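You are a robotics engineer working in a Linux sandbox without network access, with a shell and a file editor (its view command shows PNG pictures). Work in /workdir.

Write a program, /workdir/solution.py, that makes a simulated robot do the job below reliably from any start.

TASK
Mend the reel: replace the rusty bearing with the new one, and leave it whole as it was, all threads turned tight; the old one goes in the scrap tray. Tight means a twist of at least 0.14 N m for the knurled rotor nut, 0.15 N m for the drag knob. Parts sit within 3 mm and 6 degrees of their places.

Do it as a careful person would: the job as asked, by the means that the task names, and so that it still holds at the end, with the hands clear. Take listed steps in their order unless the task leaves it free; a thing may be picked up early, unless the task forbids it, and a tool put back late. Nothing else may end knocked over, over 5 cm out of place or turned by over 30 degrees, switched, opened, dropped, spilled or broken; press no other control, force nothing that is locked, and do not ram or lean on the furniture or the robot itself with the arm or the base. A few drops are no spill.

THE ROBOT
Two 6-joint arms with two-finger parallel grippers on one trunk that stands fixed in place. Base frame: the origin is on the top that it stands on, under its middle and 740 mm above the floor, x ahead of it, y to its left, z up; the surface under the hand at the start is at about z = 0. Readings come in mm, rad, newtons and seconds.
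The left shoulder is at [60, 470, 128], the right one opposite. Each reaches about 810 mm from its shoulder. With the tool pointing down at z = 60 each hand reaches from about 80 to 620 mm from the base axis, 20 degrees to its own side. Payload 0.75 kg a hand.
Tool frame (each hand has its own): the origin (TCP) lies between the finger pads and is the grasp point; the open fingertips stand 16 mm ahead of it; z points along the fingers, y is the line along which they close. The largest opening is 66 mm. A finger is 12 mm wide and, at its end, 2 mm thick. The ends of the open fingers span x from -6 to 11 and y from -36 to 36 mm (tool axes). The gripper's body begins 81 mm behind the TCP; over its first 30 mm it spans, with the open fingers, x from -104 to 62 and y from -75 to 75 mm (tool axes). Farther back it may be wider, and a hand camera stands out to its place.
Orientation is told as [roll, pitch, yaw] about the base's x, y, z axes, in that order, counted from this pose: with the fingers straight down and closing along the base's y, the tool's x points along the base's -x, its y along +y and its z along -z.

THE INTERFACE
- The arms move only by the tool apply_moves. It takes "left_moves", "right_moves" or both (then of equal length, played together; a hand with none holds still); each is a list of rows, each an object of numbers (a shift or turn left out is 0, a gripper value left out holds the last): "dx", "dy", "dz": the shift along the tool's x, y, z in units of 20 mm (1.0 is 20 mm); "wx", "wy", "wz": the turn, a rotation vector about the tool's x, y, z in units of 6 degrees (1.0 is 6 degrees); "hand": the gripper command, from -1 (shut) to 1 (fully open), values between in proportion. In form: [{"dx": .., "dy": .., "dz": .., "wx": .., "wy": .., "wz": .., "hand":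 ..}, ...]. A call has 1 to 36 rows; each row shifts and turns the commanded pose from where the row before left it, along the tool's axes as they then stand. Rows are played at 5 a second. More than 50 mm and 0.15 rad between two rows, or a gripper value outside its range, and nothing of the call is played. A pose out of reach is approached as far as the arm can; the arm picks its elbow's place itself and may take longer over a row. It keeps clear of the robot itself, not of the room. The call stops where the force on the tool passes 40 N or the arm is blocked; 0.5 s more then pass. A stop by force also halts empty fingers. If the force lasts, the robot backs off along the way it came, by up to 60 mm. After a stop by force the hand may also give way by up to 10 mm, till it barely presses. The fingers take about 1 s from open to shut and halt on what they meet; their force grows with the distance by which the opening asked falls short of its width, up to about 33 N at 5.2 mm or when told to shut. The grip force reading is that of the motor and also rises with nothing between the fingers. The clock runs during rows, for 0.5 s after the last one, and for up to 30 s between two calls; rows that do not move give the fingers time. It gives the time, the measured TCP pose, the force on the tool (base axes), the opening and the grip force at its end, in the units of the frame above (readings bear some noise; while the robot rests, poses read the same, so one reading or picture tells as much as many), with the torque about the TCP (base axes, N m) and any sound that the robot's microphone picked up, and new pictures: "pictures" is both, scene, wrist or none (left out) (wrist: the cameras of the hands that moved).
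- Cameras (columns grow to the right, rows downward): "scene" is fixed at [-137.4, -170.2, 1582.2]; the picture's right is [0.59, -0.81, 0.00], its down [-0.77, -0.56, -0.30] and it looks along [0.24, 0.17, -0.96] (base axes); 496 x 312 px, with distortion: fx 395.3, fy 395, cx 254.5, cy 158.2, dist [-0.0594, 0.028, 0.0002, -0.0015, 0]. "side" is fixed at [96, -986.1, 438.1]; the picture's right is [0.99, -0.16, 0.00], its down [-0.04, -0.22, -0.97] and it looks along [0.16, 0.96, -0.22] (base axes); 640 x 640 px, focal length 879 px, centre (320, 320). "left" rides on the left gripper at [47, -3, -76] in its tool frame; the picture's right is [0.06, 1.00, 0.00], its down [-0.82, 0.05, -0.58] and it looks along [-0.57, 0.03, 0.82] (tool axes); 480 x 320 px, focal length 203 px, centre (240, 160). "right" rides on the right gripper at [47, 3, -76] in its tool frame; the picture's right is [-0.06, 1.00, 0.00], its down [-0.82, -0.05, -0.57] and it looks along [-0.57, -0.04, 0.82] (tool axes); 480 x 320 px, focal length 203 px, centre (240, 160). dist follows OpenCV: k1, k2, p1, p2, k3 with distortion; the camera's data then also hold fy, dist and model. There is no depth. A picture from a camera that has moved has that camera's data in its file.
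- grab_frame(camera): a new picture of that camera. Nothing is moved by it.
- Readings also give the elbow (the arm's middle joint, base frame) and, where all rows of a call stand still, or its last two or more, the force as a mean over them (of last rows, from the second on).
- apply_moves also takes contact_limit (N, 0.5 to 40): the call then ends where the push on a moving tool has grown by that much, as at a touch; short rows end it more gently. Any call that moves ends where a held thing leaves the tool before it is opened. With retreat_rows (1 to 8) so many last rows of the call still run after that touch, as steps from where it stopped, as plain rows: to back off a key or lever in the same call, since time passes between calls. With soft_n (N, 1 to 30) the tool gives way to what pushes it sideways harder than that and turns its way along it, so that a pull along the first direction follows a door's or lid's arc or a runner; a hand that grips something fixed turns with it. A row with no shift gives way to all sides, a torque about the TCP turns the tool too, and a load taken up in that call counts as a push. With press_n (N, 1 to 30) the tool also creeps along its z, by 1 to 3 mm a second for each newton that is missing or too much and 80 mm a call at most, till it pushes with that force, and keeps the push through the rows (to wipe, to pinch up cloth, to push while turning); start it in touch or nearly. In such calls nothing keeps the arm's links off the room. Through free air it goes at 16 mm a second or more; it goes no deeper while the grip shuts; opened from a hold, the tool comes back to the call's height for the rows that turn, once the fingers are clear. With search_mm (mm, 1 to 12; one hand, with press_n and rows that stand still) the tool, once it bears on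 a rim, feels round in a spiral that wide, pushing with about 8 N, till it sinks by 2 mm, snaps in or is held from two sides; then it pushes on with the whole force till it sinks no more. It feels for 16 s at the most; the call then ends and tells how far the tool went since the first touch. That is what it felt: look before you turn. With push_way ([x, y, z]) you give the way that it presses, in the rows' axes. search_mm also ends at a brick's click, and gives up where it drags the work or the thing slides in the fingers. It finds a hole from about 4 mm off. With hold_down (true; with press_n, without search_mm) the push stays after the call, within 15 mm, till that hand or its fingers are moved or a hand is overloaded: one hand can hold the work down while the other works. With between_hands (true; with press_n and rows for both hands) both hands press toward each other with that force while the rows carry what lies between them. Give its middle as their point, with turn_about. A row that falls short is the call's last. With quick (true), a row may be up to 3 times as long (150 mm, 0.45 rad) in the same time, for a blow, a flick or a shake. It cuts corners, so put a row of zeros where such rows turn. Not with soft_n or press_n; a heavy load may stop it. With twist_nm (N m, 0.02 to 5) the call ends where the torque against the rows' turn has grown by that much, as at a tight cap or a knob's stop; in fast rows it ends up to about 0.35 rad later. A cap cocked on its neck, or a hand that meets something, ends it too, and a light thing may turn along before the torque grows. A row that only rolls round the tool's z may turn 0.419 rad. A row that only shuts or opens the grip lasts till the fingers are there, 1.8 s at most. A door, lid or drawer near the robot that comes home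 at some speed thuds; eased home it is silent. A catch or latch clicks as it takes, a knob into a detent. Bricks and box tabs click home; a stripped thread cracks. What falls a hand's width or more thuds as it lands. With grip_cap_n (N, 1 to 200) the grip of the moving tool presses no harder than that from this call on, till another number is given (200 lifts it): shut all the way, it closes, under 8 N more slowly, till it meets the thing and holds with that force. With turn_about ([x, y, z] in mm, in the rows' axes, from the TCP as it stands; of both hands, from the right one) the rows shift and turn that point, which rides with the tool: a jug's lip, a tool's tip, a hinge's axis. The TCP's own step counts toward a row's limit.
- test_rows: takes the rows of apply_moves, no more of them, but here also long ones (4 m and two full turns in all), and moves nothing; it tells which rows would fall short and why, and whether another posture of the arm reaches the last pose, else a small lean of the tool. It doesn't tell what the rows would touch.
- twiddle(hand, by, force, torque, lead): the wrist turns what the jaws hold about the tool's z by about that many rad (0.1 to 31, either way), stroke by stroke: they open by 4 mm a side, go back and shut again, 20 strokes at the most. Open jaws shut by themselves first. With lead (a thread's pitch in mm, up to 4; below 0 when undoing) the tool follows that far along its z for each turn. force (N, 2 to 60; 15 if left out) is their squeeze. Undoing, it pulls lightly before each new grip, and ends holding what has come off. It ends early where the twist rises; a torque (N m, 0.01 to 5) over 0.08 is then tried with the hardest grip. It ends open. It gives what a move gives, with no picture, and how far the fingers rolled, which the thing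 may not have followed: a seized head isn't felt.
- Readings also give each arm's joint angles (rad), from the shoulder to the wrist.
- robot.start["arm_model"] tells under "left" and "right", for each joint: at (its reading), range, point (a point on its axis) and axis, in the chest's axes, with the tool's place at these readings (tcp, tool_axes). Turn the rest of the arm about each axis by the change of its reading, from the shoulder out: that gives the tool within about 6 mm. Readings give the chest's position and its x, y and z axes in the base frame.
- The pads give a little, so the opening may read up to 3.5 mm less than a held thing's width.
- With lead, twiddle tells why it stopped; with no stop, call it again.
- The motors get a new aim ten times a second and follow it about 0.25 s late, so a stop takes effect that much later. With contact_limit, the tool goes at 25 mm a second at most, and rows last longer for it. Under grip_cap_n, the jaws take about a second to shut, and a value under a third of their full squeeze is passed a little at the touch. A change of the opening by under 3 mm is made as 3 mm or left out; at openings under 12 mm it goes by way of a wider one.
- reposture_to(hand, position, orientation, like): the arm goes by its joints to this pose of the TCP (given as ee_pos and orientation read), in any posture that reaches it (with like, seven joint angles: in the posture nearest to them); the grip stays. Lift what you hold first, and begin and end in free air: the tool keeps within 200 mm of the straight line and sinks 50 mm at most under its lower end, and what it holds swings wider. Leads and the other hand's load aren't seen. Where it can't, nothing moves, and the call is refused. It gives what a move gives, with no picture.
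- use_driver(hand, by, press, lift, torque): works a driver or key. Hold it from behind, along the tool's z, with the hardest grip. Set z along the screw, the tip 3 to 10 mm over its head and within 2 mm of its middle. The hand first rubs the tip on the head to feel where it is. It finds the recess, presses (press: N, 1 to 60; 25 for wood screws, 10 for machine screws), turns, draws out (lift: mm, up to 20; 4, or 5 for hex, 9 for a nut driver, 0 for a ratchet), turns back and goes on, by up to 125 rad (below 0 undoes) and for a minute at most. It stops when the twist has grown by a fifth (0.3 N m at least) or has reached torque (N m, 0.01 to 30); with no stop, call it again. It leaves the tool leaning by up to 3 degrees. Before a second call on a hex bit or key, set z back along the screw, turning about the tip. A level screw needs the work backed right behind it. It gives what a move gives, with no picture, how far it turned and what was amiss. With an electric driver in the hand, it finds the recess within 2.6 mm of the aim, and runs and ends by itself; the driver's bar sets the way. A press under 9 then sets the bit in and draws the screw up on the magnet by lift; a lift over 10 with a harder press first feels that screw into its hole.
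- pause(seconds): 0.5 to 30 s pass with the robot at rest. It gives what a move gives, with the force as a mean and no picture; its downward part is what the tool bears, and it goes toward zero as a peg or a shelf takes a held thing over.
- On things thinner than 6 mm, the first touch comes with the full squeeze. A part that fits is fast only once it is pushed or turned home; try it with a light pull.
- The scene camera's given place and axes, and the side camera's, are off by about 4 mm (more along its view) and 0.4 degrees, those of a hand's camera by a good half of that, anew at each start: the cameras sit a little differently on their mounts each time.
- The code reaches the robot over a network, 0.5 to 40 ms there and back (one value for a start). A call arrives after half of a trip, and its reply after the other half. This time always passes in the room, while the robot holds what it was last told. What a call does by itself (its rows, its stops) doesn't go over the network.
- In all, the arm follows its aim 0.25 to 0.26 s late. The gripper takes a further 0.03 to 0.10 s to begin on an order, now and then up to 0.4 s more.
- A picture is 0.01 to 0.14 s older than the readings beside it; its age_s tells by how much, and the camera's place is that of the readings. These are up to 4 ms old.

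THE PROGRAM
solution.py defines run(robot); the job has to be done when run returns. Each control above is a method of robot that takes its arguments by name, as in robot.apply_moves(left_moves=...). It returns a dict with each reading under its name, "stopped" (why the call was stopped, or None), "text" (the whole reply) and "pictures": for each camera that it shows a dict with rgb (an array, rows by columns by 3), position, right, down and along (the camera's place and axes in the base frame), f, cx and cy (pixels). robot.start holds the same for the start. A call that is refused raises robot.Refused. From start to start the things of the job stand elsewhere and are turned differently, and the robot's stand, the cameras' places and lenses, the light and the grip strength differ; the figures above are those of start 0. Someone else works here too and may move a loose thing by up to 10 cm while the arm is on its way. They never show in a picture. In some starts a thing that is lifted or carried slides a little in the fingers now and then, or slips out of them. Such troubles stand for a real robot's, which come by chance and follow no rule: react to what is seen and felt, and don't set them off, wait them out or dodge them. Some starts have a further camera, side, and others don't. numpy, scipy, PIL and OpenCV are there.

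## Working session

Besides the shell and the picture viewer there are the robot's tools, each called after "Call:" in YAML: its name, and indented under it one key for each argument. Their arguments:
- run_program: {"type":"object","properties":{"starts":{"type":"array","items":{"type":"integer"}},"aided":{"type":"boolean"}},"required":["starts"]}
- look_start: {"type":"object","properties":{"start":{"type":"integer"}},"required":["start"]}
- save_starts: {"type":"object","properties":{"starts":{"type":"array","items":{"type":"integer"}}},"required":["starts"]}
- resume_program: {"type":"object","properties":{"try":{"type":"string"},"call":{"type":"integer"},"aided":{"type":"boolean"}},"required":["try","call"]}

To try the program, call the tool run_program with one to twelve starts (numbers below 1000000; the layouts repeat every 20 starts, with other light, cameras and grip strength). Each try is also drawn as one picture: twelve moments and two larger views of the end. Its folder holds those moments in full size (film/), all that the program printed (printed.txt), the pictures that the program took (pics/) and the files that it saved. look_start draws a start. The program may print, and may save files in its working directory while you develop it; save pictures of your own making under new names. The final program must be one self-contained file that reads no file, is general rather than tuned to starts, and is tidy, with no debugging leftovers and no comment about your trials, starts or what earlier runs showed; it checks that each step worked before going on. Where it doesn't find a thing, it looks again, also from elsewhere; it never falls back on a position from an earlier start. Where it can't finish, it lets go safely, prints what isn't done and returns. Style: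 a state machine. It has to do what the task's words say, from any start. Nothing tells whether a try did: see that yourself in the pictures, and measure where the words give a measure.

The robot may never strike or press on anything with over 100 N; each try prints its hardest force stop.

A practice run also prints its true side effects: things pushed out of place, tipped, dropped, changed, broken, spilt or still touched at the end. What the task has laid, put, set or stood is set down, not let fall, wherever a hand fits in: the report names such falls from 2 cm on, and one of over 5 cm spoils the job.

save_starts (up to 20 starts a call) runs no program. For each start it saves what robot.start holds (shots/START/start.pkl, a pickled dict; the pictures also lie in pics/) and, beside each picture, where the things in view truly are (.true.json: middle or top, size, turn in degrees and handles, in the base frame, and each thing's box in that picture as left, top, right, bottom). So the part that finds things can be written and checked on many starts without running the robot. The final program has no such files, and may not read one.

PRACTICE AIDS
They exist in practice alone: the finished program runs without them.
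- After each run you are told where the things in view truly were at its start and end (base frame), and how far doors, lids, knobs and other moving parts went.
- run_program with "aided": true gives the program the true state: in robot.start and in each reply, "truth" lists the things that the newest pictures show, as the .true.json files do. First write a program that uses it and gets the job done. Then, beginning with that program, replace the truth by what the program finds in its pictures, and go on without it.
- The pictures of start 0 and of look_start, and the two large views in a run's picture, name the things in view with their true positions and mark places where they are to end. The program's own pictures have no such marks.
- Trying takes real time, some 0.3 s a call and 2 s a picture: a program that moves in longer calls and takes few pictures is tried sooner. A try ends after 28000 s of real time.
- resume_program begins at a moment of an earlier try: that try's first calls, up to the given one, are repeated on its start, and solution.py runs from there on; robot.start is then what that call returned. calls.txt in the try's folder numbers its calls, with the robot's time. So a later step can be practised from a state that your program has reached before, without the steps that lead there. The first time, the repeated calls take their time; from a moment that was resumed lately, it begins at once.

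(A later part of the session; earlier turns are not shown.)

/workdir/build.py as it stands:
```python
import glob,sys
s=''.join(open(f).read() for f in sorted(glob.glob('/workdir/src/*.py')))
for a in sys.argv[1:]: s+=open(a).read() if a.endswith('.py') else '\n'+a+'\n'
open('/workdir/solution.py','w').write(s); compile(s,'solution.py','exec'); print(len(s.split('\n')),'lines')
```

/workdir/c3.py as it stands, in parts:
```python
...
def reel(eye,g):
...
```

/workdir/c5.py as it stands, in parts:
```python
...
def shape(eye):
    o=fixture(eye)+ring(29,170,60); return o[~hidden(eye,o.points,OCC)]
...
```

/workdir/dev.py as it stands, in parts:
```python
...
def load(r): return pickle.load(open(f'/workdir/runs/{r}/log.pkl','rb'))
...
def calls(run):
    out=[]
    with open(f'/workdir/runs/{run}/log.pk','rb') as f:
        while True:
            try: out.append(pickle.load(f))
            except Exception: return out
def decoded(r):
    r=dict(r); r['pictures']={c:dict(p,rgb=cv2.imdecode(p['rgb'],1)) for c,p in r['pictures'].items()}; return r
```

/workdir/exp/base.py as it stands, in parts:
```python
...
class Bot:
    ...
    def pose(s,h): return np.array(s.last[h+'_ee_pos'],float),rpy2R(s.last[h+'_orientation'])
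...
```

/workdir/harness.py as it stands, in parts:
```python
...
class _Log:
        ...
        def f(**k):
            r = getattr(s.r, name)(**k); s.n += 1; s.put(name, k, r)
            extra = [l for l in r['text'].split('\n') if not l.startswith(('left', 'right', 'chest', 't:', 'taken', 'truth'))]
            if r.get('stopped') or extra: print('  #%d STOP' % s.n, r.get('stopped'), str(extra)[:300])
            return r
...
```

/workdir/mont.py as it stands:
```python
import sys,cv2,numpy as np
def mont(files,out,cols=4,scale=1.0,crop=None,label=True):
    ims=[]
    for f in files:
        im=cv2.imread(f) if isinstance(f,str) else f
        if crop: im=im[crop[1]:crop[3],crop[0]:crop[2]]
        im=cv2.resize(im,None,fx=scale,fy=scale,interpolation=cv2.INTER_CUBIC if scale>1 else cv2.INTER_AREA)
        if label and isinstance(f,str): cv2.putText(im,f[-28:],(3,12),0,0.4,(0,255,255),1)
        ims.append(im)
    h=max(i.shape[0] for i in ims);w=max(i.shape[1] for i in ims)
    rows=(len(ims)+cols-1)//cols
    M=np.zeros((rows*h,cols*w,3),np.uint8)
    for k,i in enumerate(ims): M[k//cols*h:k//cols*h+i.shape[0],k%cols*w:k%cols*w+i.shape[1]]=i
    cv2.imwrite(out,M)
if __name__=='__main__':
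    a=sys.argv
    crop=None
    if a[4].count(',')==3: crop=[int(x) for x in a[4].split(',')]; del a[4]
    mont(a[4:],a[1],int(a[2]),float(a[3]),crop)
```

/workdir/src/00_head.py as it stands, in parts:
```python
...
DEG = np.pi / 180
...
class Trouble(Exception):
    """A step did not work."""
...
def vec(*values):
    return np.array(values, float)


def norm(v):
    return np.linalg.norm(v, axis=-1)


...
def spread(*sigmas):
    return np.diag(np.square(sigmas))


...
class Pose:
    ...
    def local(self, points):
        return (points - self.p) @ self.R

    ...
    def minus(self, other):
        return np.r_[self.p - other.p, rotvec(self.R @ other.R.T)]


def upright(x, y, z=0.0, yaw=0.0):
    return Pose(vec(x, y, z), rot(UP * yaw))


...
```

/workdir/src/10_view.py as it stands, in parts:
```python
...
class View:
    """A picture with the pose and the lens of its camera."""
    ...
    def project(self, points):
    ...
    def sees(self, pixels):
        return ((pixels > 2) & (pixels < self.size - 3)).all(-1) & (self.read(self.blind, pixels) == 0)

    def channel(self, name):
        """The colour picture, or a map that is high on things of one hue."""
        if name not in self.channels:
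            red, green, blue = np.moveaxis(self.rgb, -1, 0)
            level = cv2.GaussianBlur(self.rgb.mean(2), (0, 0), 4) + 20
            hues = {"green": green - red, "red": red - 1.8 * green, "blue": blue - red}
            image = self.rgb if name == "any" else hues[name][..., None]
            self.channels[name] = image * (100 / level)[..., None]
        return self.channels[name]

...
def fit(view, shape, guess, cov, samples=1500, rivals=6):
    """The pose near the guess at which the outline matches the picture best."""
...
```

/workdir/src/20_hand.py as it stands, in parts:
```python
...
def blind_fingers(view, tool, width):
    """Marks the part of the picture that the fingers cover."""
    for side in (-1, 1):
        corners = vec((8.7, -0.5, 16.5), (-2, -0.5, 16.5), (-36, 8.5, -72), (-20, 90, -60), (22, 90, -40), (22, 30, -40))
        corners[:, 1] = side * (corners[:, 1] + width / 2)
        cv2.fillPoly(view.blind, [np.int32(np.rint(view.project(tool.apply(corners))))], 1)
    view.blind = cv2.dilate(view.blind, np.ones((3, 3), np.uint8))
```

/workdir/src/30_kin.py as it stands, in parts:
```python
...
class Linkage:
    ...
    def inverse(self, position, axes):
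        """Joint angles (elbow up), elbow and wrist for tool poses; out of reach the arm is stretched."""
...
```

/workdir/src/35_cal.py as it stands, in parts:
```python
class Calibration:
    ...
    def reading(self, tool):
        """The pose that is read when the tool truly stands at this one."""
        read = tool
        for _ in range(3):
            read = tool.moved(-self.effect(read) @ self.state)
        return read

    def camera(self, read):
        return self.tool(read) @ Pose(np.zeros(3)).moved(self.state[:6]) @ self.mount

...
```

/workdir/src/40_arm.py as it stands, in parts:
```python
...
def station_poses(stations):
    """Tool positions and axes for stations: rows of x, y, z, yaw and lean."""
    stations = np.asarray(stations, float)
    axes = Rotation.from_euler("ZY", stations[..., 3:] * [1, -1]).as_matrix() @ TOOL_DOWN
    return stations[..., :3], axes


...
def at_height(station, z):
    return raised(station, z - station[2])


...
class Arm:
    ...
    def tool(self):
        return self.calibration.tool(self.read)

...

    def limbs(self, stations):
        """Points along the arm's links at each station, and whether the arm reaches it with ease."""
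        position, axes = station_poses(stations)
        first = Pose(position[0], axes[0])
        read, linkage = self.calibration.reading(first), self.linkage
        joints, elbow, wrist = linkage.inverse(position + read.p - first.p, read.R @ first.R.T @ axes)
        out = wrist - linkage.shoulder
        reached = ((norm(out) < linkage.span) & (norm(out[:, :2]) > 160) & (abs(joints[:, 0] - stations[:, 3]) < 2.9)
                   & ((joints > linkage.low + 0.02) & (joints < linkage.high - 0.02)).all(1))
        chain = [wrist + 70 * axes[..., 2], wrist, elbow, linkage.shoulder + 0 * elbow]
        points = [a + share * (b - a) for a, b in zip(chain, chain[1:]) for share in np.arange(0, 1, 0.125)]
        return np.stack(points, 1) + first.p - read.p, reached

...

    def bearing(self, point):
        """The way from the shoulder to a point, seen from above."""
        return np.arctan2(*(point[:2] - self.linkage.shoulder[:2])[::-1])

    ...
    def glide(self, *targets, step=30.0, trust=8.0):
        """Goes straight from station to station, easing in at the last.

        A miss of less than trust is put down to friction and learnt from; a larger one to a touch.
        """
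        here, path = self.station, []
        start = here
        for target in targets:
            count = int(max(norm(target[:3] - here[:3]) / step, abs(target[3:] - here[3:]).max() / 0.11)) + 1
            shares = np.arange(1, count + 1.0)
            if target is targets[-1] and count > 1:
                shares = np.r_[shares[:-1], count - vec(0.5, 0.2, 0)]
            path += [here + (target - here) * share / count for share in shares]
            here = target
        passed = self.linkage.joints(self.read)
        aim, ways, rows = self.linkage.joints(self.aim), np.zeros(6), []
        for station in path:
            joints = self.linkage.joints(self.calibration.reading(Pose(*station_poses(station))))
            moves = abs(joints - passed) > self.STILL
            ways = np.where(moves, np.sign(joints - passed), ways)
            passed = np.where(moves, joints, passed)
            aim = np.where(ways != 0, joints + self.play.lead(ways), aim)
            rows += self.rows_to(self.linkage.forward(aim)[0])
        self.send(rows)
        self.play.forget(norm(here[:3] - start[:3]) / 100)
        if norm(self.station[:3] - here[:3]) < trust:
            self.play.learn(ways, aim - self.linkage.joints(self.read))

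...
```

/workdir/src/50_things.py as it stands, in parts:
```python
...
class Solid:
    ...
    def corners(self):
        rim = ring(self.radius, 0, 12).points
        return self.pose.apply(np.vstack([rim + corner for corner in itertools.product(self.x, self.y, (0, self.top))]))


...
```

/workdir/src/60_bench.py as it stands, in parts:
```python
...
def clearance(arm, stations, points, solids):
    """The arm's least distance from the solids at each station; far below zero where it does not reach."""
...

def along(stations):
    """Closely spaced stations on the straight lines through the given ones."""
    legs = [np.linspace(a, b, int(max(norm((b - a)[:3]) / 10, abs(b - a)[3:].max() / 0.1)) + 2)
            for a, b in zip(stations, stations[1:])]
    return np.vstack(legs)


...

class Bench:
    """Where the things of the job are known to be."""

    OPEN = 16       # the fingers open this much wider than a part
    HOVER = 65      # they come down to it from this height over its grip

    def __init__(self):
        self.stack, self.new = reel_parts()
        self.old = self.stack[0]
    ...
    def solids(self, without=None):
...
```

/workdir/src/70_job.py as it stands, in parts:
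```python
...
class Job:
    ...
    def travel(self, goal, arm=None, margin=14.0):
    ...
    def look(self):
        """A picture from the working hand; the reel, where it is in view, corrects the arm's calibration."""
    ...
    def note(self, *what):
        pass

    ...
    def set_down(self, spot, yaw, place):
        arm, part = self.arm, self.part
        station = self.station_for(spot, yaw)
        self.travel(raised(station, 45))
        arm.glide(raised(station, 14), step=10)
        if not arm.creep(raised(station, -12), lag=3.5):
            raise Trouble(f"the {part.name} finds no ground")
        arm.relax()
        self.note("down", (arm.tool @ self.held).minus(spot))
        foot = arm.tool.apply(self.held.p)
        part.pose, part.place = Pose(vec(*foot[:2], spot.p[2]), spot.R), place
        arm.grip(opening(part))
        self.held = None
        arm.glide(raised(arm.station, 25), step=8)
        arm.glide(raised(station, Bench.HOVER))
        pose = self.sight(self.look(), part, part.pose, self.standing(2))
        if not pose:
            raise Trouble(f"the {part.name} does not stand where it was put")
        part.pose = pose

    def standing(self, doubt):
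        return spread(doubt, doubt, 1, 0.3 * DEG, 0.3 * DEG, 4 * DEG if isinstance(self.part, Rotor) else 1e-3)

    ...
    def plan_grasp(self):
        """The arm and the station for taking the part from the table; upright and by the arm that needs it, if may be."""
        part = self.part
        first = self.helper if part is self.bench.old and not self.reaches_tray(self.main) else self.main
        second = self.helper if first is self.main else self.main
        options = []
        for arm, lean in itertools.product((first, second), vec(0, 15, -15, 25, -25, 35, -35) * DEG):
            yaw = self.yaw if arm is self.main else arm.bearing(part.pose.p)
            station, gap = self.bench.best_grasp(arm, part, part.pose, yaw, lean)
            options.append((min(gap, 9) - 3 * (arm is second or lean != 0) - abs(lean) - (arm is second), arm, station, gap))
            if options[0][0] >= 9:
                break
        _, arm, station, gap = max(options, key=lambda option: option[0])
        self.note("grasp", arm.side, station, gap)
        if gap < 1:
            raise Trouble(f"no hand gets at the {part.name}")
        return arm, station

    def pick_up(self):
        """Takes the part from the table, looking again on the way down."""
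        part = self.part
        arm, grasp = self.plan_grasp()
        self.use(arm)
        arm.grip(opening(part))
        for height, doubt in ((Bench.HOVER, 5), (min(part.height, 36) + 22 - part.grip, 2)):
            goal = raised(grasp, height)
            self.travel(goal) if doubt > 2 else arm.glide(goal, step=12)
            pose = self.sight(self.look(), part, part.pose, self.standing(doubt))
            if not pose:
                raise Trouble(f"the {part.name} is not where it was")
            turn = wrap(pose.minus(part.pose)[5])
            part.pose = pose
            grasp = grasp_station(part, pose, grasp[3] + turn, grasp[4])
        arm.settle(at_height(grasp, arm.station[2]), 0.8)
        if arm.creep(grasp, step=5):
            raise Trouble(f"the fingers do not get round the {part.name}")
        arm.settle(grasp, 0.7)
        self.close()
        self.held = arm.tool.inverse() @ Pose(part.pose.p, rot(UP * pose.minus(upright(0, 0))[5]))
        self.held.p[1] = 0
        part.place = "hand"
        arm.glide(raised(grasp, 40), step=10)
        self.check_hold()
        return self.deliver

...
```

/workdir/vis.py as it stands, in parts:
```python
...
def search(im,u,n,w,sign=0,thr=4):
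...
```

```bash
cd /workdir; cat runs/013_start0/detail.txt | cut -c1-200 | head -130
```

```text
#0 t=0 survey 
  #10 reel sup 0.89 n 178 [13.3 -7.9 -0.3] [-1.5  1.5 -2.2] 
  #12 reel sup 0.90 n 170 [0.2 0.1 0.2] [-0. -0. -0.] 
  #15 reel sup 0.95 n 105 [ 0.2  0.  -0.2] [ 0. -0.  0.] 
  #17 reel sup 0.78 n 165 [ 1.2  0.  -0.6] [0.1 0.  0. ] 
  #19 reel sup 0.91 n 139 [-0.  -0.1  0. ] [ 0. -0.  0.] 
  #21 reel sup 0.88 n 197 [-0.1 -0.1  0.1] [-0. -0.  0.] 
#21 t=53 choose 
#21 t=53 take_off drag knob
  #26 reel sup 0.87 n 204 [ 0. -0.  0.] [-0. -0.  0.] 
  #26 drag knob sup 0.74 n 52 [ 0.1  0.3 -2.4] [-0.1  0.1 -0. ] 
#37 t=67 unscrew drag knob
  #43 stroke 0 | st [ -0.3  -0.5 203.1] [93.1  0.2] F [-1.4  5.5 -0.4] Tz -0.02 w 38.9 33.1
  #49 stroke 1 | st [ -0.2  -0.7 204.2] [93.  -0.7] F [ 4.  -5.8  0.7] Tz -0.02 w 38.6 22.7
  #56 stroke 2 | st [ -0.2   0.2 203.6] [92.9  0.1] F [-3.   2.3  7.7] Tz -0.02 w 38.9 22.9
  #61 stroke 3 | st [ -0.1   0.8 204.4] [93.2  0.5] F [-4.6  6.4  1.5] Tz -0.04 w 38.9 21.7
  #66 stroke 4 | st [ -0.1  -0.3 207.4] [93.1 -0.5] F [ 2.7 -3.6  0.5] Tz -0.02 w 38.4 22.1
  #71 stroke 5 | st [  0.1  -0.7 207.7] [93.3 -0.2] F [-1.8  2.5 -0.4] Tz -0.01 w 38.2 22.8
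  #84 stroke 6 | st [ -0.2  -0.4 208.6] [93.2  0.1] F [-0.4  2.7  3.6] Tz -0.02 w 38.6 22.3
  #94 stroke 7 | st [ -0.5   0.1 208.4] [93.  -0.5] F [ 2.3 -3.4 -0.4] Tz -0.01 w 38.4 23.4
#99 t=160 lift_off drag knob
  #103 reel sup 0.85 n 128 [ 0. -0.  0.] [ 0. -0. -0.] 
  #103 held drag knob sup 0.70 n 39 [-0.7  0.  -1.2] [0.  2.4 0. ] ('held', array([ 0.3, -0.2, 19.1]), np.float64(1.9))
#103 t=166 deliver drag knob
#103 t=166 put_down drag knob
  #113 down [ 1.6 -0.1 -1.   0.  -0.  -2.7] | st [ 56.9 127.3  18.2] [-0.2  2.3] F [-0.4  0.4  1.7] Tz 0.03 w 38.2 32.1
  #117 drag knob sup 0.75 n 54 [-0.   0.   0.5] [ 0.  -0.1 -0. ] 
#117 t=183 choose drag knob
#117 t=183 take_off drag pack
  #122 reel sup 0.90 n 209 [0. 0. 0.] [-0.  0.  0.] 
  #122 drag pack sup 0.87 n 75 [-0.2 -0.1 -0.8] [-0.5  0.3  0. ] 
#136 t=203 lift_off drag pack
  #143 reel sup 0.86 n 131 [ 0.  0. -0.] [ 0.  0. -0.] 
  #143 held drag pack sup 0.94 n 66 [-0.2 -0.3 -0.4] [-0.1  1.1 -0. ] ('held', array([ 1.4,  0.1, 20.5]), np.float64(1.3))
#143 t=208 deliver drag pack
#143 t=208 put_down drag pack
  #153 down [ 0.  -1.3 -0.9 -0.  -0.  -0. ] | st [ -6.7 141.9  19.7] [-0.3  1.4] F [-1.1  2.3 -2.3] Tz -0.03 w 30.9 32.1
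  #157 drag pack sup 0.86 n 74 [ 0.1 -0.   0.7] [-0.  0. -0.] 
#157 t=224 choose drag pack
#157 t=224 take_off spool
  #162 reel sup 0.90 n 210 [-0. -0.  0.] [-0.  0. -0.] 
  #162 spool sup 0.90 n 70 [ 0.9  0.2 -0.5] [ 0. -1. -0.] 
#174 t=242 lift_off spool
  #187 reel sup 0.80 n 59 [-0.  0. -0.] [ 0.  0. -0.] 
  #187 held spool sup 0.88 n 60 [-0.5  0.1 -0.2] [ 0.   0.3 -0. ] ('held', array([ 1.4, -0.1, 42.3]), np.float64(0.2))
#187 t=252 deliver spool
#187 t=252 put_down spool
  #197 down [ 0.4 -0.1 -0.6  0.  -0.  -0. ] | st [-117.1  111.3   41.6] [-0.3  0.2] F [ 0.4 -1.7 -2.5] Tz -0.05 w 57.3 32.8
  #201 spool sup 0.92 n 73 [ 0.7  0.5 -0.2] [-0.  -0.3 -0. ] 
#201 t=269 choose spool
#201 t=269 take_off rotor nut
  #206 reel sup 0.84 n 145 [-0. -0.  0.] [-0. -0.  0.] 
  #206 rotor nut sup 0.88 n 70 [-0.3  0.1  2.2] [ 0.7 -1.3 -0. ] 
#219 t=287 unscrew rotor nut
  #223 stroke 0 | st [ -0.1  -0.4 159. ] [92.9 -0.2] F [ 1.2 -2.7 -2.6] Tz 0.01 w 26.0 33.1
  #228 stroke 1 | st [ -0.3   0.1 158.8] [93.1 -0.1] F [ 0.5 -1.8 10.8] Tz -0.07 w 26.2 21.9
  #233 stroke 2 | st [ -0.3  -0.2 162.5] [93.  -0.2] F [ 0.4  0.7 -6.1] Tz -0.03 w 26.2 21.9
  #239 stroke 3 | st [ -0.1  -1.1 160.8] [92.9  0.1] F [-2.1  4.1  0.4] Tz -0.03 w 26.2 22.6
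  #246 stroke 4 | st [ -0.1   0.5 162.6] [93.1 -0.3] F [ 4.  -8.9  1.8] Tz -0.04 w 26.2 21.6
  #253 stroke 5 | st [ -0.2   1.  163.3] [93.5 -0.3] F [ 5.8 -9.4  1.3] Tz 0.0 w 26.2 21.9
  #259 stroke 6 | st [ -0.5  -1.2 163.1] [93.1  0.3] F [-3.5  4.2  1. ] Tz -0.06 w 26.2 22.7
  #266 stroke 7 | st [  0.3  -0.7 164.1] [93.7  0. ] F [-2.2  2.8 -0.1] Tz -0.01 w 26.2 22.4
#271 t=372 lift_off rotor nut
  #283 reel sup 0.86 n 102 [-0. -0.  0.] [-0.  0.  0.] 
  #283 held rotor nut sup 0.97 n 70 [-1.5  0.2 -1.5] [ 0.3  2.7 -0. ] ('held', array([-0.6, -0.1, 40.2]), np.float64(2.5))
#283 t=384 deliver rotor nut
#283 t=384 put_down rotor nut
  #292 down [ 0.4 -1.4 -0.1  0.  -0.  -2.7] | st [117.2 110.2  40. ] [-0.   2.7] F [1.5 0.8 2.5] Tz -0.01 w 26.0 32.3
  #296 rotor nut sup 0.87 n 71 [ 0.1 -0.1  0.5] [ 0.1 -0.1 -0. ] 
#296 t=401 choose rotor nut
#296 t=401 take_off rotor
  #301 reel sup 0.89 n 163 [-0. -0. -0.] [-0.  0. -0.] 
  #301 rotor sup 0.78 n 116 [-0.1  0.3  0.7] [ 0.6 -0.1 -0.3] 
#315 t=421 lift_off rotor
  #333 reel sup 0.43 n 40 [0. 0. 0.] [0. 0. 0.] 
  #333 held rotor sup 0.77 n 102 [-0.4  0.  -0.5] [ 0.3 -0.2  0.7] ('held', array([ 0.8, -0.1, 28.5]), np.float64(-0.7))
#333 t=434 deliver rotor
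#333 t=434 put_down rotor
  #343 down [ 0.4 -0.4 -0.6  0.   0.   0. ] | st [-133.    -0.1   27.9] [ 0.  -0.7] F [ 0.4 -1.9 -0.9] Tz -0.01 w 55.2 32.9
  #347 reel sup 0.85 n 111 [1.2 0.  0.3] [-0. -0. -0.] 
  #347 rotor sup 0.73 n 108 [ 2.1 -1.3  0.2] [-0.1 -0.1 -0.1] 
#347 t=450 choose rotor
#347 t=450 take_off rusty bearing
  #352 reel sup 0.95 n 165 [0. 0. 0.] [-0. -0. -0.] 
  #352 rusty bearing sup 0.84 n 86 [-0.2  0.   1. ] [ 0.2 -0.7 -0. ] 
#363 t=468 lift_off rusty bearing
  #380 reel sup 0.97 n 121 [0. 0. 0.] [ 0. -0.  0.] 
  #380 held rusty bearing sup 0.99 n 82 [ 0.2 -0.1 -0.2] [ 0.  -1.3  0. ] ('held', array([ 0.1, -0. , 21.9]), np.float64(-1.6))
#380 t=480 deliver rusty bearing
#380 t=480 put_down rusty bearing
  #389 down [ 0.4 -0.4  0.1  0.   0.   0.8] | st [-197.2  -94.9   21.9] [44.9 -1.6] F [-1.2  2.5 -1.9] Tz -0.02 w 26.9 33.5
  #393 rusty bearing sup 0.99 n 101 [ 0.4 -0.   0.6] [ 0.1 -0.1  0. ] 
#393 t=498 choose rusty bearing
#393 t=498 pick_up rusty bearing
  #393 grasp right [118.6  -2.8  24.1   0.8   0. ] 17.014479480799025 | st [-197.5  -94.8   88.9] [44.6 -1.6] F [ 0.2  1.3 -3.2] Tz -0.01 w 43.9 0.0
  #397 reel sup 0.90 n 152 [11.  -0.6 -1.6] [ 0.7 -3.   2.8] 
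  #399 reel sup 0.97 n 103 [ 0.8 -0.9 -0.3] [-0.1  0.1 -0.1] 
  #401 reel sup 0.87 n 78 [0.6 0.4 0.5] [-0.   0.1 -0. ] 
  #403 reel sup 0.90 n 65 [ 0.3  0.1 -0.2] [-0.1 -0.  -0. ] 
  #406 rusty bearing sup 0.96 n 98 [-0.2  0.4  0.6] [ 0.1 -0.1  0. ] 
  #408 rusty bearing sup 0.71 n 67 [-0.5  1.7  0.1] [-0.1 -0.1 -0. ] 
  #422 held rusty bearing sup 0.98 n 84 [ 0.3  0.  -0.6] [ 1.  -1.1  0. ] ('held', array([ 2.3, -0.2, 26. ]), np.float64(-1.2))
#422 t=539 deliver rusty bearing
#422 t=539 scrap rusty bearing
  #424 reel sup 0.91 n 75 [ 0.2 -0.1  0.3] [ 0. -0.  0.] 
  #424 tray sup 0.82 n 47 [0.4 0.4 1.2] [-0.1 -0.1  0.6] 
  #434 down [ 0.5  0.5 -1.1  0.  -0.  -2.9] | st [  69.6 -170.7   30.1] [78.5 -1. ] F [-0.1  0.3  0.6] Tz 0.0 w 26.7 33.0
  #438 rusty bearing sup 0.97 n 99 [-0.4 -0.2 -1.4] [ 0.2 -0.1 -0. ] 
#438 t=557 choose rusty bearing
#438 t=557 pick_up new bearing
  #438 grasp left [ 187.5 -125.    23.7   -0.5    0.3] 42.27852575824568 | st [  69.2 -170.5   97.2] [78.5 -1.3] F [ 0.7  0.  -2.2] Tz 0.03 w 43.7 0.2
Traceback (most recent call last):
  File "solution.py", line 1459, in run
    L = _Log(robot); job = Job(L); job.run()
                                   ~~~~~~~^^
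  File "solution.py", line 1009, in run
    state = self.step(state)
  File "solution.py", line 1446, in _stepped
    return _step(self, state)
  File "solution.py", line 1012, in step
    return state()
  File "solution.py", line 1326, in pick_up
    self.travel(goal) if doubt > 2 else arm.glide(goal, step=12)
    ~~~~~~~~~~~^^^^^^
  File "solution.py", line 1021, in travel
    arm.glide(*route(arm, goal, points, self.bench.solids(), margin))
               ~~~~~^^^^^^^^^^^^^^^^^^^^^^^^^^^^^^^^^^^^^^^^^^^^^^^^
  File "solution.py", line 902, in route
    raise Trouble(f"the {arm.side} arm has no clear way")
sol.Trouble: the left arm has no clear way
```

View /workdir/runs/013_start0/film.png

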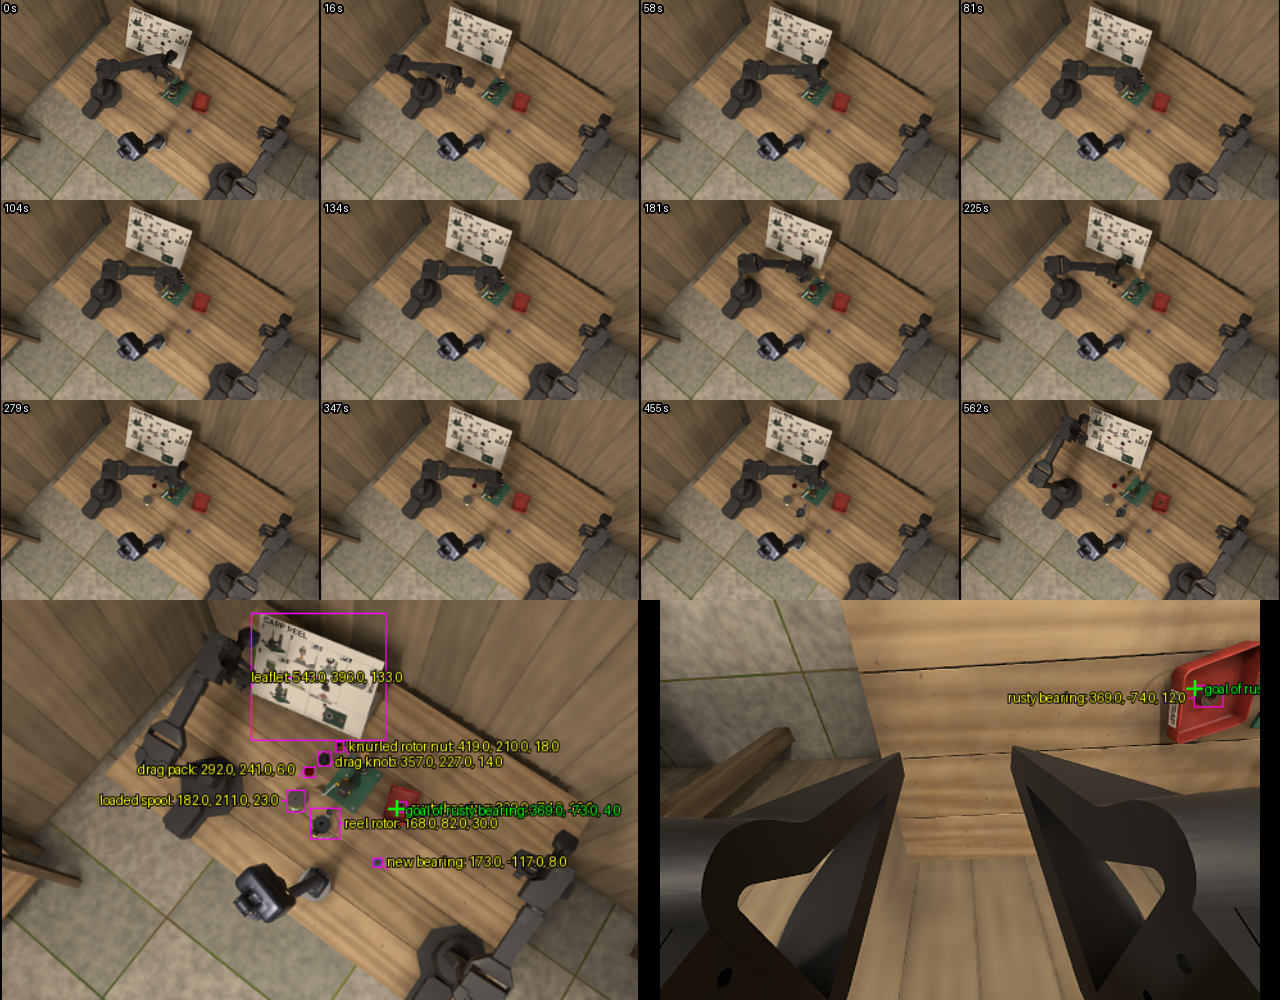

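```bash
cd /workdir; python - <<'E'
s=open('src/40_arm.py').read()
a=s.index('    def limbs(self'); b=s.index('    def bearing(self')
s=s[:a]+'''    def readings_at(self, stations):
        """Nearly the positions and axes that are read at these stations."""
        position, axes = station_poses(stations)
        last = Pose(position[-1], axes[-1])
        read = self.calibration.reading(last)
        return position + read.p - last.p, read.R @ last.R.T @ axes

    def limbs(self, stations):
        """Points along the arm's links at each station, and whether the arm reaches it with ease."""
        linkage, (position, axes) = self.linkage, self.readings_at(stations)
        joints, elbow, wrist = linkage.inverse(position, axes)
        out = wrist - linkage.shoulder
        reached = ((norm(out) < linkage.span) & (norm(out[:, :2]) > 160) & (abs(joints[:, 0] - stations[:, 3]) < 2.9)
                   & ((joints > linkage.low + 0.02) & (joints < linkage.high - 0.02)).all(1))
        chain = [wrist + 70 * axes[..., 2], wrist, elbow, linkage.shoulder + 0 * elbow]
        points = [a + share * (b - a) for a, b in zip(chain, chain[1:]) for share in np.arange(0, 1, 0.125)]
        return np.stack(points, 1) + (stations[:, :3] - position)[:, None], reached

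    def within_reach(self, stations):
        """The station or stations, drawn in toward the shoulder as far as is needed."""
        position, axes = self.readings_at(np.atleast_2d(stations))
        out = position - self.linkage.hand * axes[..., 2] - self.linkage.shoulder
        room = np.sqrt(np.maximum((self.linkage.span - 1) ** 2 - out[:, 2:] ** 2, 0))
        shift = out[:, :2] * np.maximum(1 - room / norm(out[:, :2])[:, None], 0)
        return stations - np.pad(shift, ((0, 0), (0, 3))).reshape(np.shape(stations))

'''+s[b:]
open('src/40_arm.py','w').write(s)
s=open('src/60_bench.py').read()
a=s.index('def along('); b=s.index('class Bench')
s=s[:a]+'''def along(stations, step):
    """Evenly spaced stations on the straight lines from the first given one through the others."""
    legs = [np.linspace(a, b, int(max(norm((b - a)[:3]) / step, abs(b - a)[3:].max() * 275 / step)) + 2)[1:]
            for a, b in zip(stations, stations[1:])]
    return np.vstack(legs)


def route(arm, goal, points, solids, margin):
    """The lowest way to the goal that keeps the margin, or as much of it as its two ends keep."""
    start, shoulder = arm.station, arm.linkage.shoulder[:2]
    ends = np.clip(clearance(arm, np.array([start, goal]), points, solids) - 1, -5, margin)
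    ways = [[goal]] if norm((goal - start)[:2]) < 20 or min(start[2], goal[2]) > 100 else []
    for z, radius in itertools.product((100, 130, 170, 210, 240, 270, 300, 330), (None, 330, 230)):
        up, over = (arm.within_reach(at_height(end, max(z, end[2]))) for end in (start, goal))
        middle = (up + over) / 2
        if radius:
            middle[:2] = shoulder + (middle[:2] - shoulder) * radius / norm(middle[:2] - shoulder)
        ways.append([up, middle, over, goal])
    best, most = None, -np.inf
    for way in ways:
        way = np.vstack([arm.within_reach(along([start] + way, 30))[:-1], goal])
        stations = along([start, *way], 11)
        wanted = np.minimum(*(np.minimum(end + 0.25 * norm(stations[:, :3] - at[:3]), margin)
                              for end, at in zip(ends, (start, goal))))
        gaps = clearance(arm, stations, points, solids)
        spare = np.where(gaps < -500, -3 * (wanted >= margin) * margin, gaps - wanted).min()
        if spare > most:
            best, most = way, spare
        if spare >= 0:
            break
    if most < 4 - margin:
        raise Trouble(f"the {arm.side} arm has no clear way")
    return best


'''+s[b:]
s=s.replace("        spare = np.where(gaps < -500, -3 * (wanted >= margin) * margin, gaps - wanted).min()\n","        spare = (gaps - wanted)[norm(stations[:, :3] - start[:3]) > 8].min(initial=0)\n")
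open('src/60_bench.py','w').write(s)
s=open('src/40_arm.py').read()
s=s.replace('''            shares = np.arange(1, count + 1.0)
            if target is targets[-1] and count > 1:
                shares = np.r_[shares[:-1], count - vec(0.5, 0.2, 0)]
            path += [here + (target - here) * share / count for share in shares]
            here = target
''','''            path += list(np.linspace(here, target, count + 1)[1:])
            here = target
        if len(path) > 1:
            path[-1:] = [here + (path[-2] - here) * share for share in (0.5, 0.2, 0)]
''').replace("/ step, abs(target[3:] - here[3:]).max() / 0.11)) + 1","/ step, abs(target[3:] - here[3:]).max() / 0.11) - 0.05) + 1")
open('src/40_arm.py','w').write(s)
s=open('src/70_job.py').read()
s=s.replace("min(gap, 9) - 3 * (arm is second or lean != 0) - abs(lean) - (arm is second)","min(gap, 9) - 3 * (arm is second or lean != 0) - 2 * abs(lean) - 0.3 * (arm is second)")
open('src/70_job.py','w').write(s)
E
python build.py harness.py "_RESUME=('013_start0',438)"
```

```text
1471 lines
```

Call:
resume_program:
  try: "013_start0"
  call: 438
  aided: true

```text
start 0: the program ran to its end; ended at 561 s after 3 calls; force stops 0; side effects: none; picture: runs/014_start0/film.png
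truly, at the start (base frame, mm): new bearing middle [173.0, -117.0, 8.0], turned -44.0 degrees; reel rotor middle [300.0, 84.0, 120.0], turned -90.0 degrees; loaded spool middle [300.0, 100.0, 149.0], turned -90.0 degrees; drag pack middle [300.0, 100.0, 178.0], turned -90.0 degrees; drag knob middle [300.0, 100.0, 198.0], turned -90.0 degrees; scrap tray inside top [369.0, -74.0, 4.0], turned 19.0 degrees; scrap tray middle [369.0, -74.0, 15.0], turned 19.0 degrees
truly, at the end (base frame, mm): new bearing middle [222.0, -181.0, 8.0], turned -42.0 degrees; reel rotor middle [168.0, 82.0, 30.0], turned -90.0 degrees; loaded spool middle [182.0, 211.0, 23.0], turned -90.0 degrees; drag pack middle [292.0, 241.0, 6.0], turned -90.0 degrees; knurled rotor nut middle [419.0, 210.0, 18.0], turned 45.0 degrees; drag knob middle [357.0, 227.0, 14.0], turned 45.0 degrees; rusty bearing middle [369.0, -74.0, 12.0], turned -17.0 degrees; scrap tray inside top [369.0, -73.0, 4.0], turned 19.0 degrees; scrap tray middle [369.0, -73.0, 15.0], turned 19.0 degrees; leaflet middle [543.0, 396.0, 133.0], turned -79.0 degrees
Traceback (most recent call last):
  File "solution.py", line 1463, in run
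    while state: state = job.step(state)
                         ~~~~~~~~^^^^^^^
  File "solution.py", line 1452, in _stepped
    return _step(self, state)
  File "solution.py", line 1018, in step
    return state()
  File "solution.py", line 1335, in pick_up
    raise Trouble(f"the {part.name} is not where it was")
sol.Trouble: the new bearing is not where it was

calls 441 t 561.4
```

```bash
cd /workdir; cat >> dev.py <<'E'
import types as _types
_mod=_types.ModuleType('sol'); sys.modules['sol']=_mod
for _n,_c in list(globals().items()):
    if isinstance(_c,type): setattr(_mod,_n,_c)
def ck(run,n=None):
    fs=sorted(glob.glob(f'/workdir/runs/{run}/ck/*.pk'),key=lambda f:int(f.split('/')[-1].split('_')[0]))
    if n is not None: fs=[f for f in fs if int(f.split('/')[-1].split('_')[0])<=n]
    return pickle.load(open(fs[-1],'rb'))[1]
TN={'reel rotor':'rotor','loaded spool':'spool','knurled rotor nut':'rotor nut'}
def truth(r,job):
    """true foot poses of parts, in the base frame"""
    out={}
    for t in r.get('truth',[]):
        n=TN.get(t['name'],t['name']); P=[p for p in job.bench.parts if p.name==n]
        if not P: continue
        c=np.array(t['centre'])-[0,0,P[0].height/2]; a=np.radians(t['yaw'])
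        if n=='rotor': c=c-16*vec(np.cos(a),np.sin(a),0)
        out[n]=(upright(*c,a+np.pi/2),t['tilt'])
    return out
def views(run,job=None):
    job=job or ck(run)
    for n,name,k,r in calls(run):
        if name!='apply_moves': continue
        for a in job.arms:
            if a.side in r['pictures']:
                r=decoded(r); a.readings=r; v=View(r['pictures'][a.side]); v.pose=a.calibration.camera(a.read); blind_fingers(v,a.tool,a.width)
                yield n,a,v,r
E
cat > d4.py <<'E'
from dev import *
job=ck('013_start0'); B=job.bench; off=B.reel.p-[300,100,0]; rng=np.random.default_rng(0); print(off)
for run in ('013_start0','014_start0'):
  for n,a,v,r in views(run,job):
    if n<290: continue
    T=truth(r,job); out=[]
    for p in B.parts:
        t=T.get(p.name)
        if t and t[0].p[2]>6: continue
        c=t[0].p+off if t else None
        vis=t and v.sees(v.project(c+[0,0,p.height/2]))
        if not vis and rng.random()>.25: continue
        d=rng.uniform(0,6.3); g=upright(*((c[:2] if vis else a.tool.p[:2])+rng.uniform(40,100)*vec(np.cos(d),np.sin(d))))
        if not v.sees(v.project(g.p)) and v.pose.local(g.p)[2]<50: continue
        t0=time.time(); f=fit(v,p.outline,g,spread(55,55,.7,.3*DEG,.3*DEG,8*DEG if p.name=='rotor' else 1e-3),20000,12)
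        e=norm(f.pose.p-c) if t else -1; near=[k for k,q in T.items() if norm(q[0].p+off-f.pose.p)<25 and k!=p.name]
        print(n,a.side,int(a.tool.p[2]),p.name,'VIS' if vis else '---','d %.0f'%norm(v.pose.p-f.pose.p),'e %.0f sup %.2f n %d merit %.0f'%(e,f.support,f.count,f.merit),near,'%.1fs'%(time.time()-t0))
E
python d4.py
```

```text
[14.92 -8.11 -0.  ]
296 left 105 rotor nut VIS d 184 e 0 sup 0.84 n 69 merit 40 [] 0.9s
296 left 105 spool --- d 235 e 335 sup 0.44 n 12 merit 2 [] 0.7s
301 left 224 rotor nut VIS d 358 e 1 sup 0.98 n 55 merit 30 [] 0.8s
301 left 224 drag pack VIS d 333 e 1 sup 0.80 n 71 merit 37 [] 0.7s
301 left 224 drag knob VIS d 340 e 1 sup 0.75 n 46 merit 23 [] 0.6s
333 left 236 spool --- d 337 e 151 sup 0.38 n 33 merit 3 [] 0.7s
333 left 236 drag pack VIS d 344 e 1 sup 0.81 n 72 merit 37 [] 0.7s
333 left 236 drag knob VIS d 351 e 1 sup 0.84 n 63 merit 33 [] 0.6s
347 left 94 rotor VIS d 174 e 1 sup 0.72 n 106 merit 46 [] 1.4s
347 left 94 rotor nut VIS d 360 e 1 sup 0.89 n 81 merit 45 [] 0.6s
347 left 94 spool VIS d 212 e 1 sup 0.79 n 37 merit 19 [] 0.6s
347 left 94 drag knob VIS d 317 e 1 sup 0.89 n 48 merit 27 [] 0.6s
352 left 223 drag pack VIS d 332 e 1 sup 0.87 n 77 merit 41 [] 0.7s
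352 left 223 drag knob VIS d 339 e 1 sup 0.79 n 59 merit 29 [] 0.6s
380 left 232 rotor --- d 310 e 144 sup 0.40 n 59 merit 7 [] 1.5s
380 left 232 drag pack VIS d 340 e 1 sup 0.84 n 75 merit 39 [] 0.7s
380 left 232 drag knob VIS d 347 e 1 sup 0.83 n 62 merit 34 [] 0.6s
380 left 232 new bearing --- d 318 e 282 sup 0.62 n 65 merit 21 [] 0.8s
393 left 88 rusty bearing VIS d 168 e 1 sup 0.97 n 99 merit 56 [] 0.8s
393 left 88 rotor VIS d 225 e 1 sup 0.78 n 107 merit 56 [] 1.1s
393 left 88 rotor nut VIS d 352 e 115 sup 0.63 n 57 merit 15 [] 0.7s
393 left 88 spool VIS d 306 e 3 sup 0.90 n 57 merit 31 [] 0.7s
393 left 88 drag pack VIS d 380 e 3 sup 0.62 n 56 merit 22 [] 0.7s
393 left 88 drag knob VIS d 410 e 4 sup 0.86 n 65 merit 33 [] 0.6s
393 left 88 new bearing VIS d 168 e 140 sup 0.97 n 99 merit 50 ['rusty bearing'] 0.9s
397 right 281 rusty bearing VIS d 388 e 1 sup 0.99 n 105 merit 57 [] 0.9s
397 right 281 rotor VIS d 404 e 2 sup 0.66 n 67 merit 27 [] 1.3s
397 right 281 rotor nut VIS d 499 e 2 sup 0.90 n 81 merit 38 [] 0.7s
397 right 281 drag pack VIS d 485 e 2 sup 0.98 n 88 merit 41 [] 0.7s
397 right 281 drag knob VIS d 488 e 3 sup 0.60 n 45 merit 19 [] 0.6s
399 right 209 rotor VIS d 350 e 0 sup 0.80 n 118 merit 55 [] 1.3s
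399 right 209 spool VIS d 419 e 1 sup 0.86 n 76 merit 40 [] 0.7s
399 right 209 drag pack VIS d 436 e 1 sup 0.87 n 79 merit 37 [] 0.7s
399 right 209 drag knob --- d 297 e 284 sup 0.45 n 33 merit 5 [] 0.6s
399 right 209 new bearing VIS d 300 e 1 sup 0.88 n 65 merit 36 [] 0.9s
401 right 132 rotor VIS d 280 e 1 sup 0.76 n 64 merit 27 [] 1.3s
401 right 132 rotor nut VIS d 428 e 3 sup 0.82 n 75 merit 40 [] 0.7s
403 right 132 rotor VIS d 303 e 2 sup 0.81 n 110 merit 52 [] 1.2s
403 right 132 spool VIS d 389 e 1 sup 0.85 n 76 merit 41 [] 0.7s
403 right 132 drag pack VIS d 418 e 1 sup 0.82 n 74 merit 38 [] 0.7s
403 right 132 drag knob VIS d 428 e 39 sup 0.62 n 47 merit 15 [] 0.6s
403 right 132 new bearing VIS d 216 e 1 sup 0.84 n 73 merit 37 [] 0.8s
406 right 80 rusty bearing VIS d 163 e 1 sup 0.94 n 96 merit 55 [] 0.9s
406 right 80 rotor VIS d 222 e 0 sup 0.78 n 91 merit 44 [] 1.2s
406 right 80 rotor nut VIS d 334 e 135 sup 0.68 n 61 merit 19 [] 0.7s
406 right 80 drag pack VIS d 331 e 67 sup 0.54 n 49 merit 15 [] 0.7s
406 right 80 drag knob VIS d 413 e 1 sup 0.93 n 71 merit 41 [] 0.7s
406 right 80 new bearing VIS d 163 e 141 sup 0.94 n 96 merit 55 ['rusty bearing'] 0.8s
408 right 32 rusty bearing VIS d 118 e 2 sup 0.74 n 70 merit 30 [] 0.9s
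408 right 32 rotor VIS d 190 e 2 sup 0.79 n 80 merit 39 [] 1.2s
422 right 63 rotor VIS d 211 e 0 sup 0.75 n 72 merit 36 [] 1.2s
422 right 63 spool --- d 155 e 257 sup 0.62 n 16 merit 6 [] 0.7s
422 right 63 drag pack VIS d 379 e 48 sup 0.69 n 62 merit 26 [] 0.7s
422 right 63 drag knob VIS d 407 e 1 sup 0.80 n 61 merit 31 [] 0.6s
422 right 63 new bearing VIS d 197 e 1 sup 0.85 n 44 merit 20 [] 1.0s
424 right 147 rotor --- d 247 e 247 sup 0.55 n 56 merit 14 [] 1.5s
424 right 147 rotor nut VIS d 373 e 45 sup 0.69 n 62 merit 23 [] 0.7s
424 right 147 spool --- d 244 e 308 sup 0.55 n 37 merit 13 [] 0.6s
438 right 97 rusty bearing VIS d 179 e 4 sup 0.87 n 89 merit 49 [] 1.0s
438 right 97 rotor nut VIS d 371 e 58 sup 0.58 n 53 merit 18 ['drag knob'] 0.8s
438 right 97 drag knob VIS d 487 e 139 sup 0.55 n 42 merit 13 [] 0.6s
441 right 87 rusty bearing --- d 178 e -1 sup 0.91 n 94 merit 53 ['new bearing'] 0.9s
441 right 87 rotor VIS d 305 e 3 sup 0.70 n 69 merit 25 [] 1.2s
441 right 87 rotor nut VIS d 420 e 70 sup 0.55 n 50 merit 13 [] 0.7s
441 right 87 spool VIS d 406 e 4 sup 0.82 n 64 merit 34 [] 0.7s
441 right 87 drag pack VIS d 453 e 4 sup 0.76 n 68 merit 29 [] 0.7s
441 right 87 drag knob VIS d 447 e 69 sup 0.71 n 54 merit 23 ['drag pack'] 0.7s
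441 right 87 new bearing VIS d 178 e 1 sup 0.91 n 95 merit 52 [] 0.8s
```

```bash
cd /workdir; python - <<'E'
s=open('src/10_view.py').read()
s=s.replace('''    def channel(self, name):''','''    def cover(self, points):
        """Marks as blind what a convex thing with these corners hides."""
        points = points[self.pose.local(points)[:, 2] > 5]
        if len(points):
            pixels = np.int32(np.rint(np.clip(self.project(points), -3000, 3000)))
            cv2.fillConvexPoly(self.blind, cv2.convexHull(pixels), 1)

    def channel(self, name):''')
open('src/10_view.py','w').write(s)
s=open('src/70_job.py').read()
s=s.replace('''            if not pose:
                raise Trouble(f"the {part.name} is not where it was")
''','''            if not pose:
                return self.search
''')
s=s.replace('''    def pick_up(self):''','''    def search(self):
        """Looks for the part round its last place, from where the hand is and then from above."""
        arm, part, bench = self.arm, self.part, self.bench
        last = upright(*part.pose.p[:2], 0, part.pose.minus(upright(0, 0))[5])
        for turn in (None, 0, 60, -60):
            if turn is not None:
                self.travel(arm.within_reach(vec(*last.p[:2], 220, arm.bearing(last.p) + turn * DEG, 0)))
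            view = self.look()
            for other in bench.parts:
                if other is not part and other.pose:
                    view.cover(other.solids(other.pose)[0].corners())
            found = fit(view, part.outline, last, self.standing(55, 15 * DEG), 20000, 12)
            self.note("search", found, view, part.outline, found.pose.minus(last))
            if found.support > 0.66 and found.count > 40:
                part.pose = found.pose
                return self.pick_up
        raise Trouble(f"the {part.name} is not found")

    def pick_up(self):''')
s=s.replace('''    def standing(self, doubt):
        return spread(doubt, doubt, 1, 0.3 * DEG, 0.3 * DEG, 4 * DEG if''','''    def standing(self, doubt, turn=4 * DEG):
        return spread(doubt, doubt, 1, 0.3 * DEG, 0.3 * DEG, turn if''')
open('src/70_job.py','w').write(s)
E
python build.py harness.py "_RESUME=('013_start0',438)"
```

```text
1496 lines
```

Call:
resume_program:
  try: "013_start0"
  call: 438
  aided: true

```text
start 0: the program ran to its end; ended at 888 s after 301 calls; force stops 0; side effects: rl spool is still touched; picture: runs/015_start0/film.png
truly, at the start (base frame, mm): new bearing middle [173.0, -117.0, 8.0], turned -44.0 degrees; reel rotor middle [300.0, 84.0, 120.0], turned -90.0 degrees; loaded spool middle [300.0, 100.0, 149.0], turned -90.0 degrees; drag pack middle [300.0, 100.0, 178.0], turned -90.0 degrees; drag knob middle [300.0, 100.0, 198.0], turned -90.0 degrees; scrap tray inside top [369.0, -74.0, 4.0], turned 19.0 degrees; scrap tray middle [369.0, -74.0, 15.0], turned 19.0 degrees
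truly, at the end (base frame, mm): new bearing middle [300.0, 100.0, 103.0], turned -104.0 degrees; reel rotor middle [300.0, 84.0, 120.0], turned -89.0 degrees; loaded spool middle [184.0, 213.0, 24.0], turned -91.0 degrees; drag pack middle [292.0, 241.0, 6.0], turned -90.0 degrees; knurled rotor nut middle [300.0, 100.0, 137.0], turned 43.0 degrees; drag knob middle [357.0, 227.0, 14.0], turned 45.0 degrees; rusty bearing middle [369.0, -74.0, 12.0], turned -17.0 degrees; scrap tray inside top [369.0, -73.0, 4.0], turned 19.0 degrees; scrap tray middle [369.0, -73.0, 15.0], turned 19.0 degrees; leaflet middle [543.0, 396.0, 133.0], turned -79.0 degrees
  #725 STOP stopped in row 10 (left hand): the torque grew by the amount asked; the commanded pose is now the measured one ['stopped in row 10 (left hand): the torque grew by the amount asked; the commanded pose is now the measured one']
Traceback (most recent call last):
  File "solution.py", line 1488, in run
    while state: state = job.step(state)
                         ~~~~~~~~^^^^^^^
  File "solution.py", line 1477, in _stepped
    return _step(self, state)
  File "solution.py", line 1025, in step
    return state()
  File "solution.py", line 1366, in pick_up
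    raise Trouble(f"the fingers do not get round the {part.name}")
sol.Trouble: the fingers do not get round the spool

calls 739 t 887.8
```

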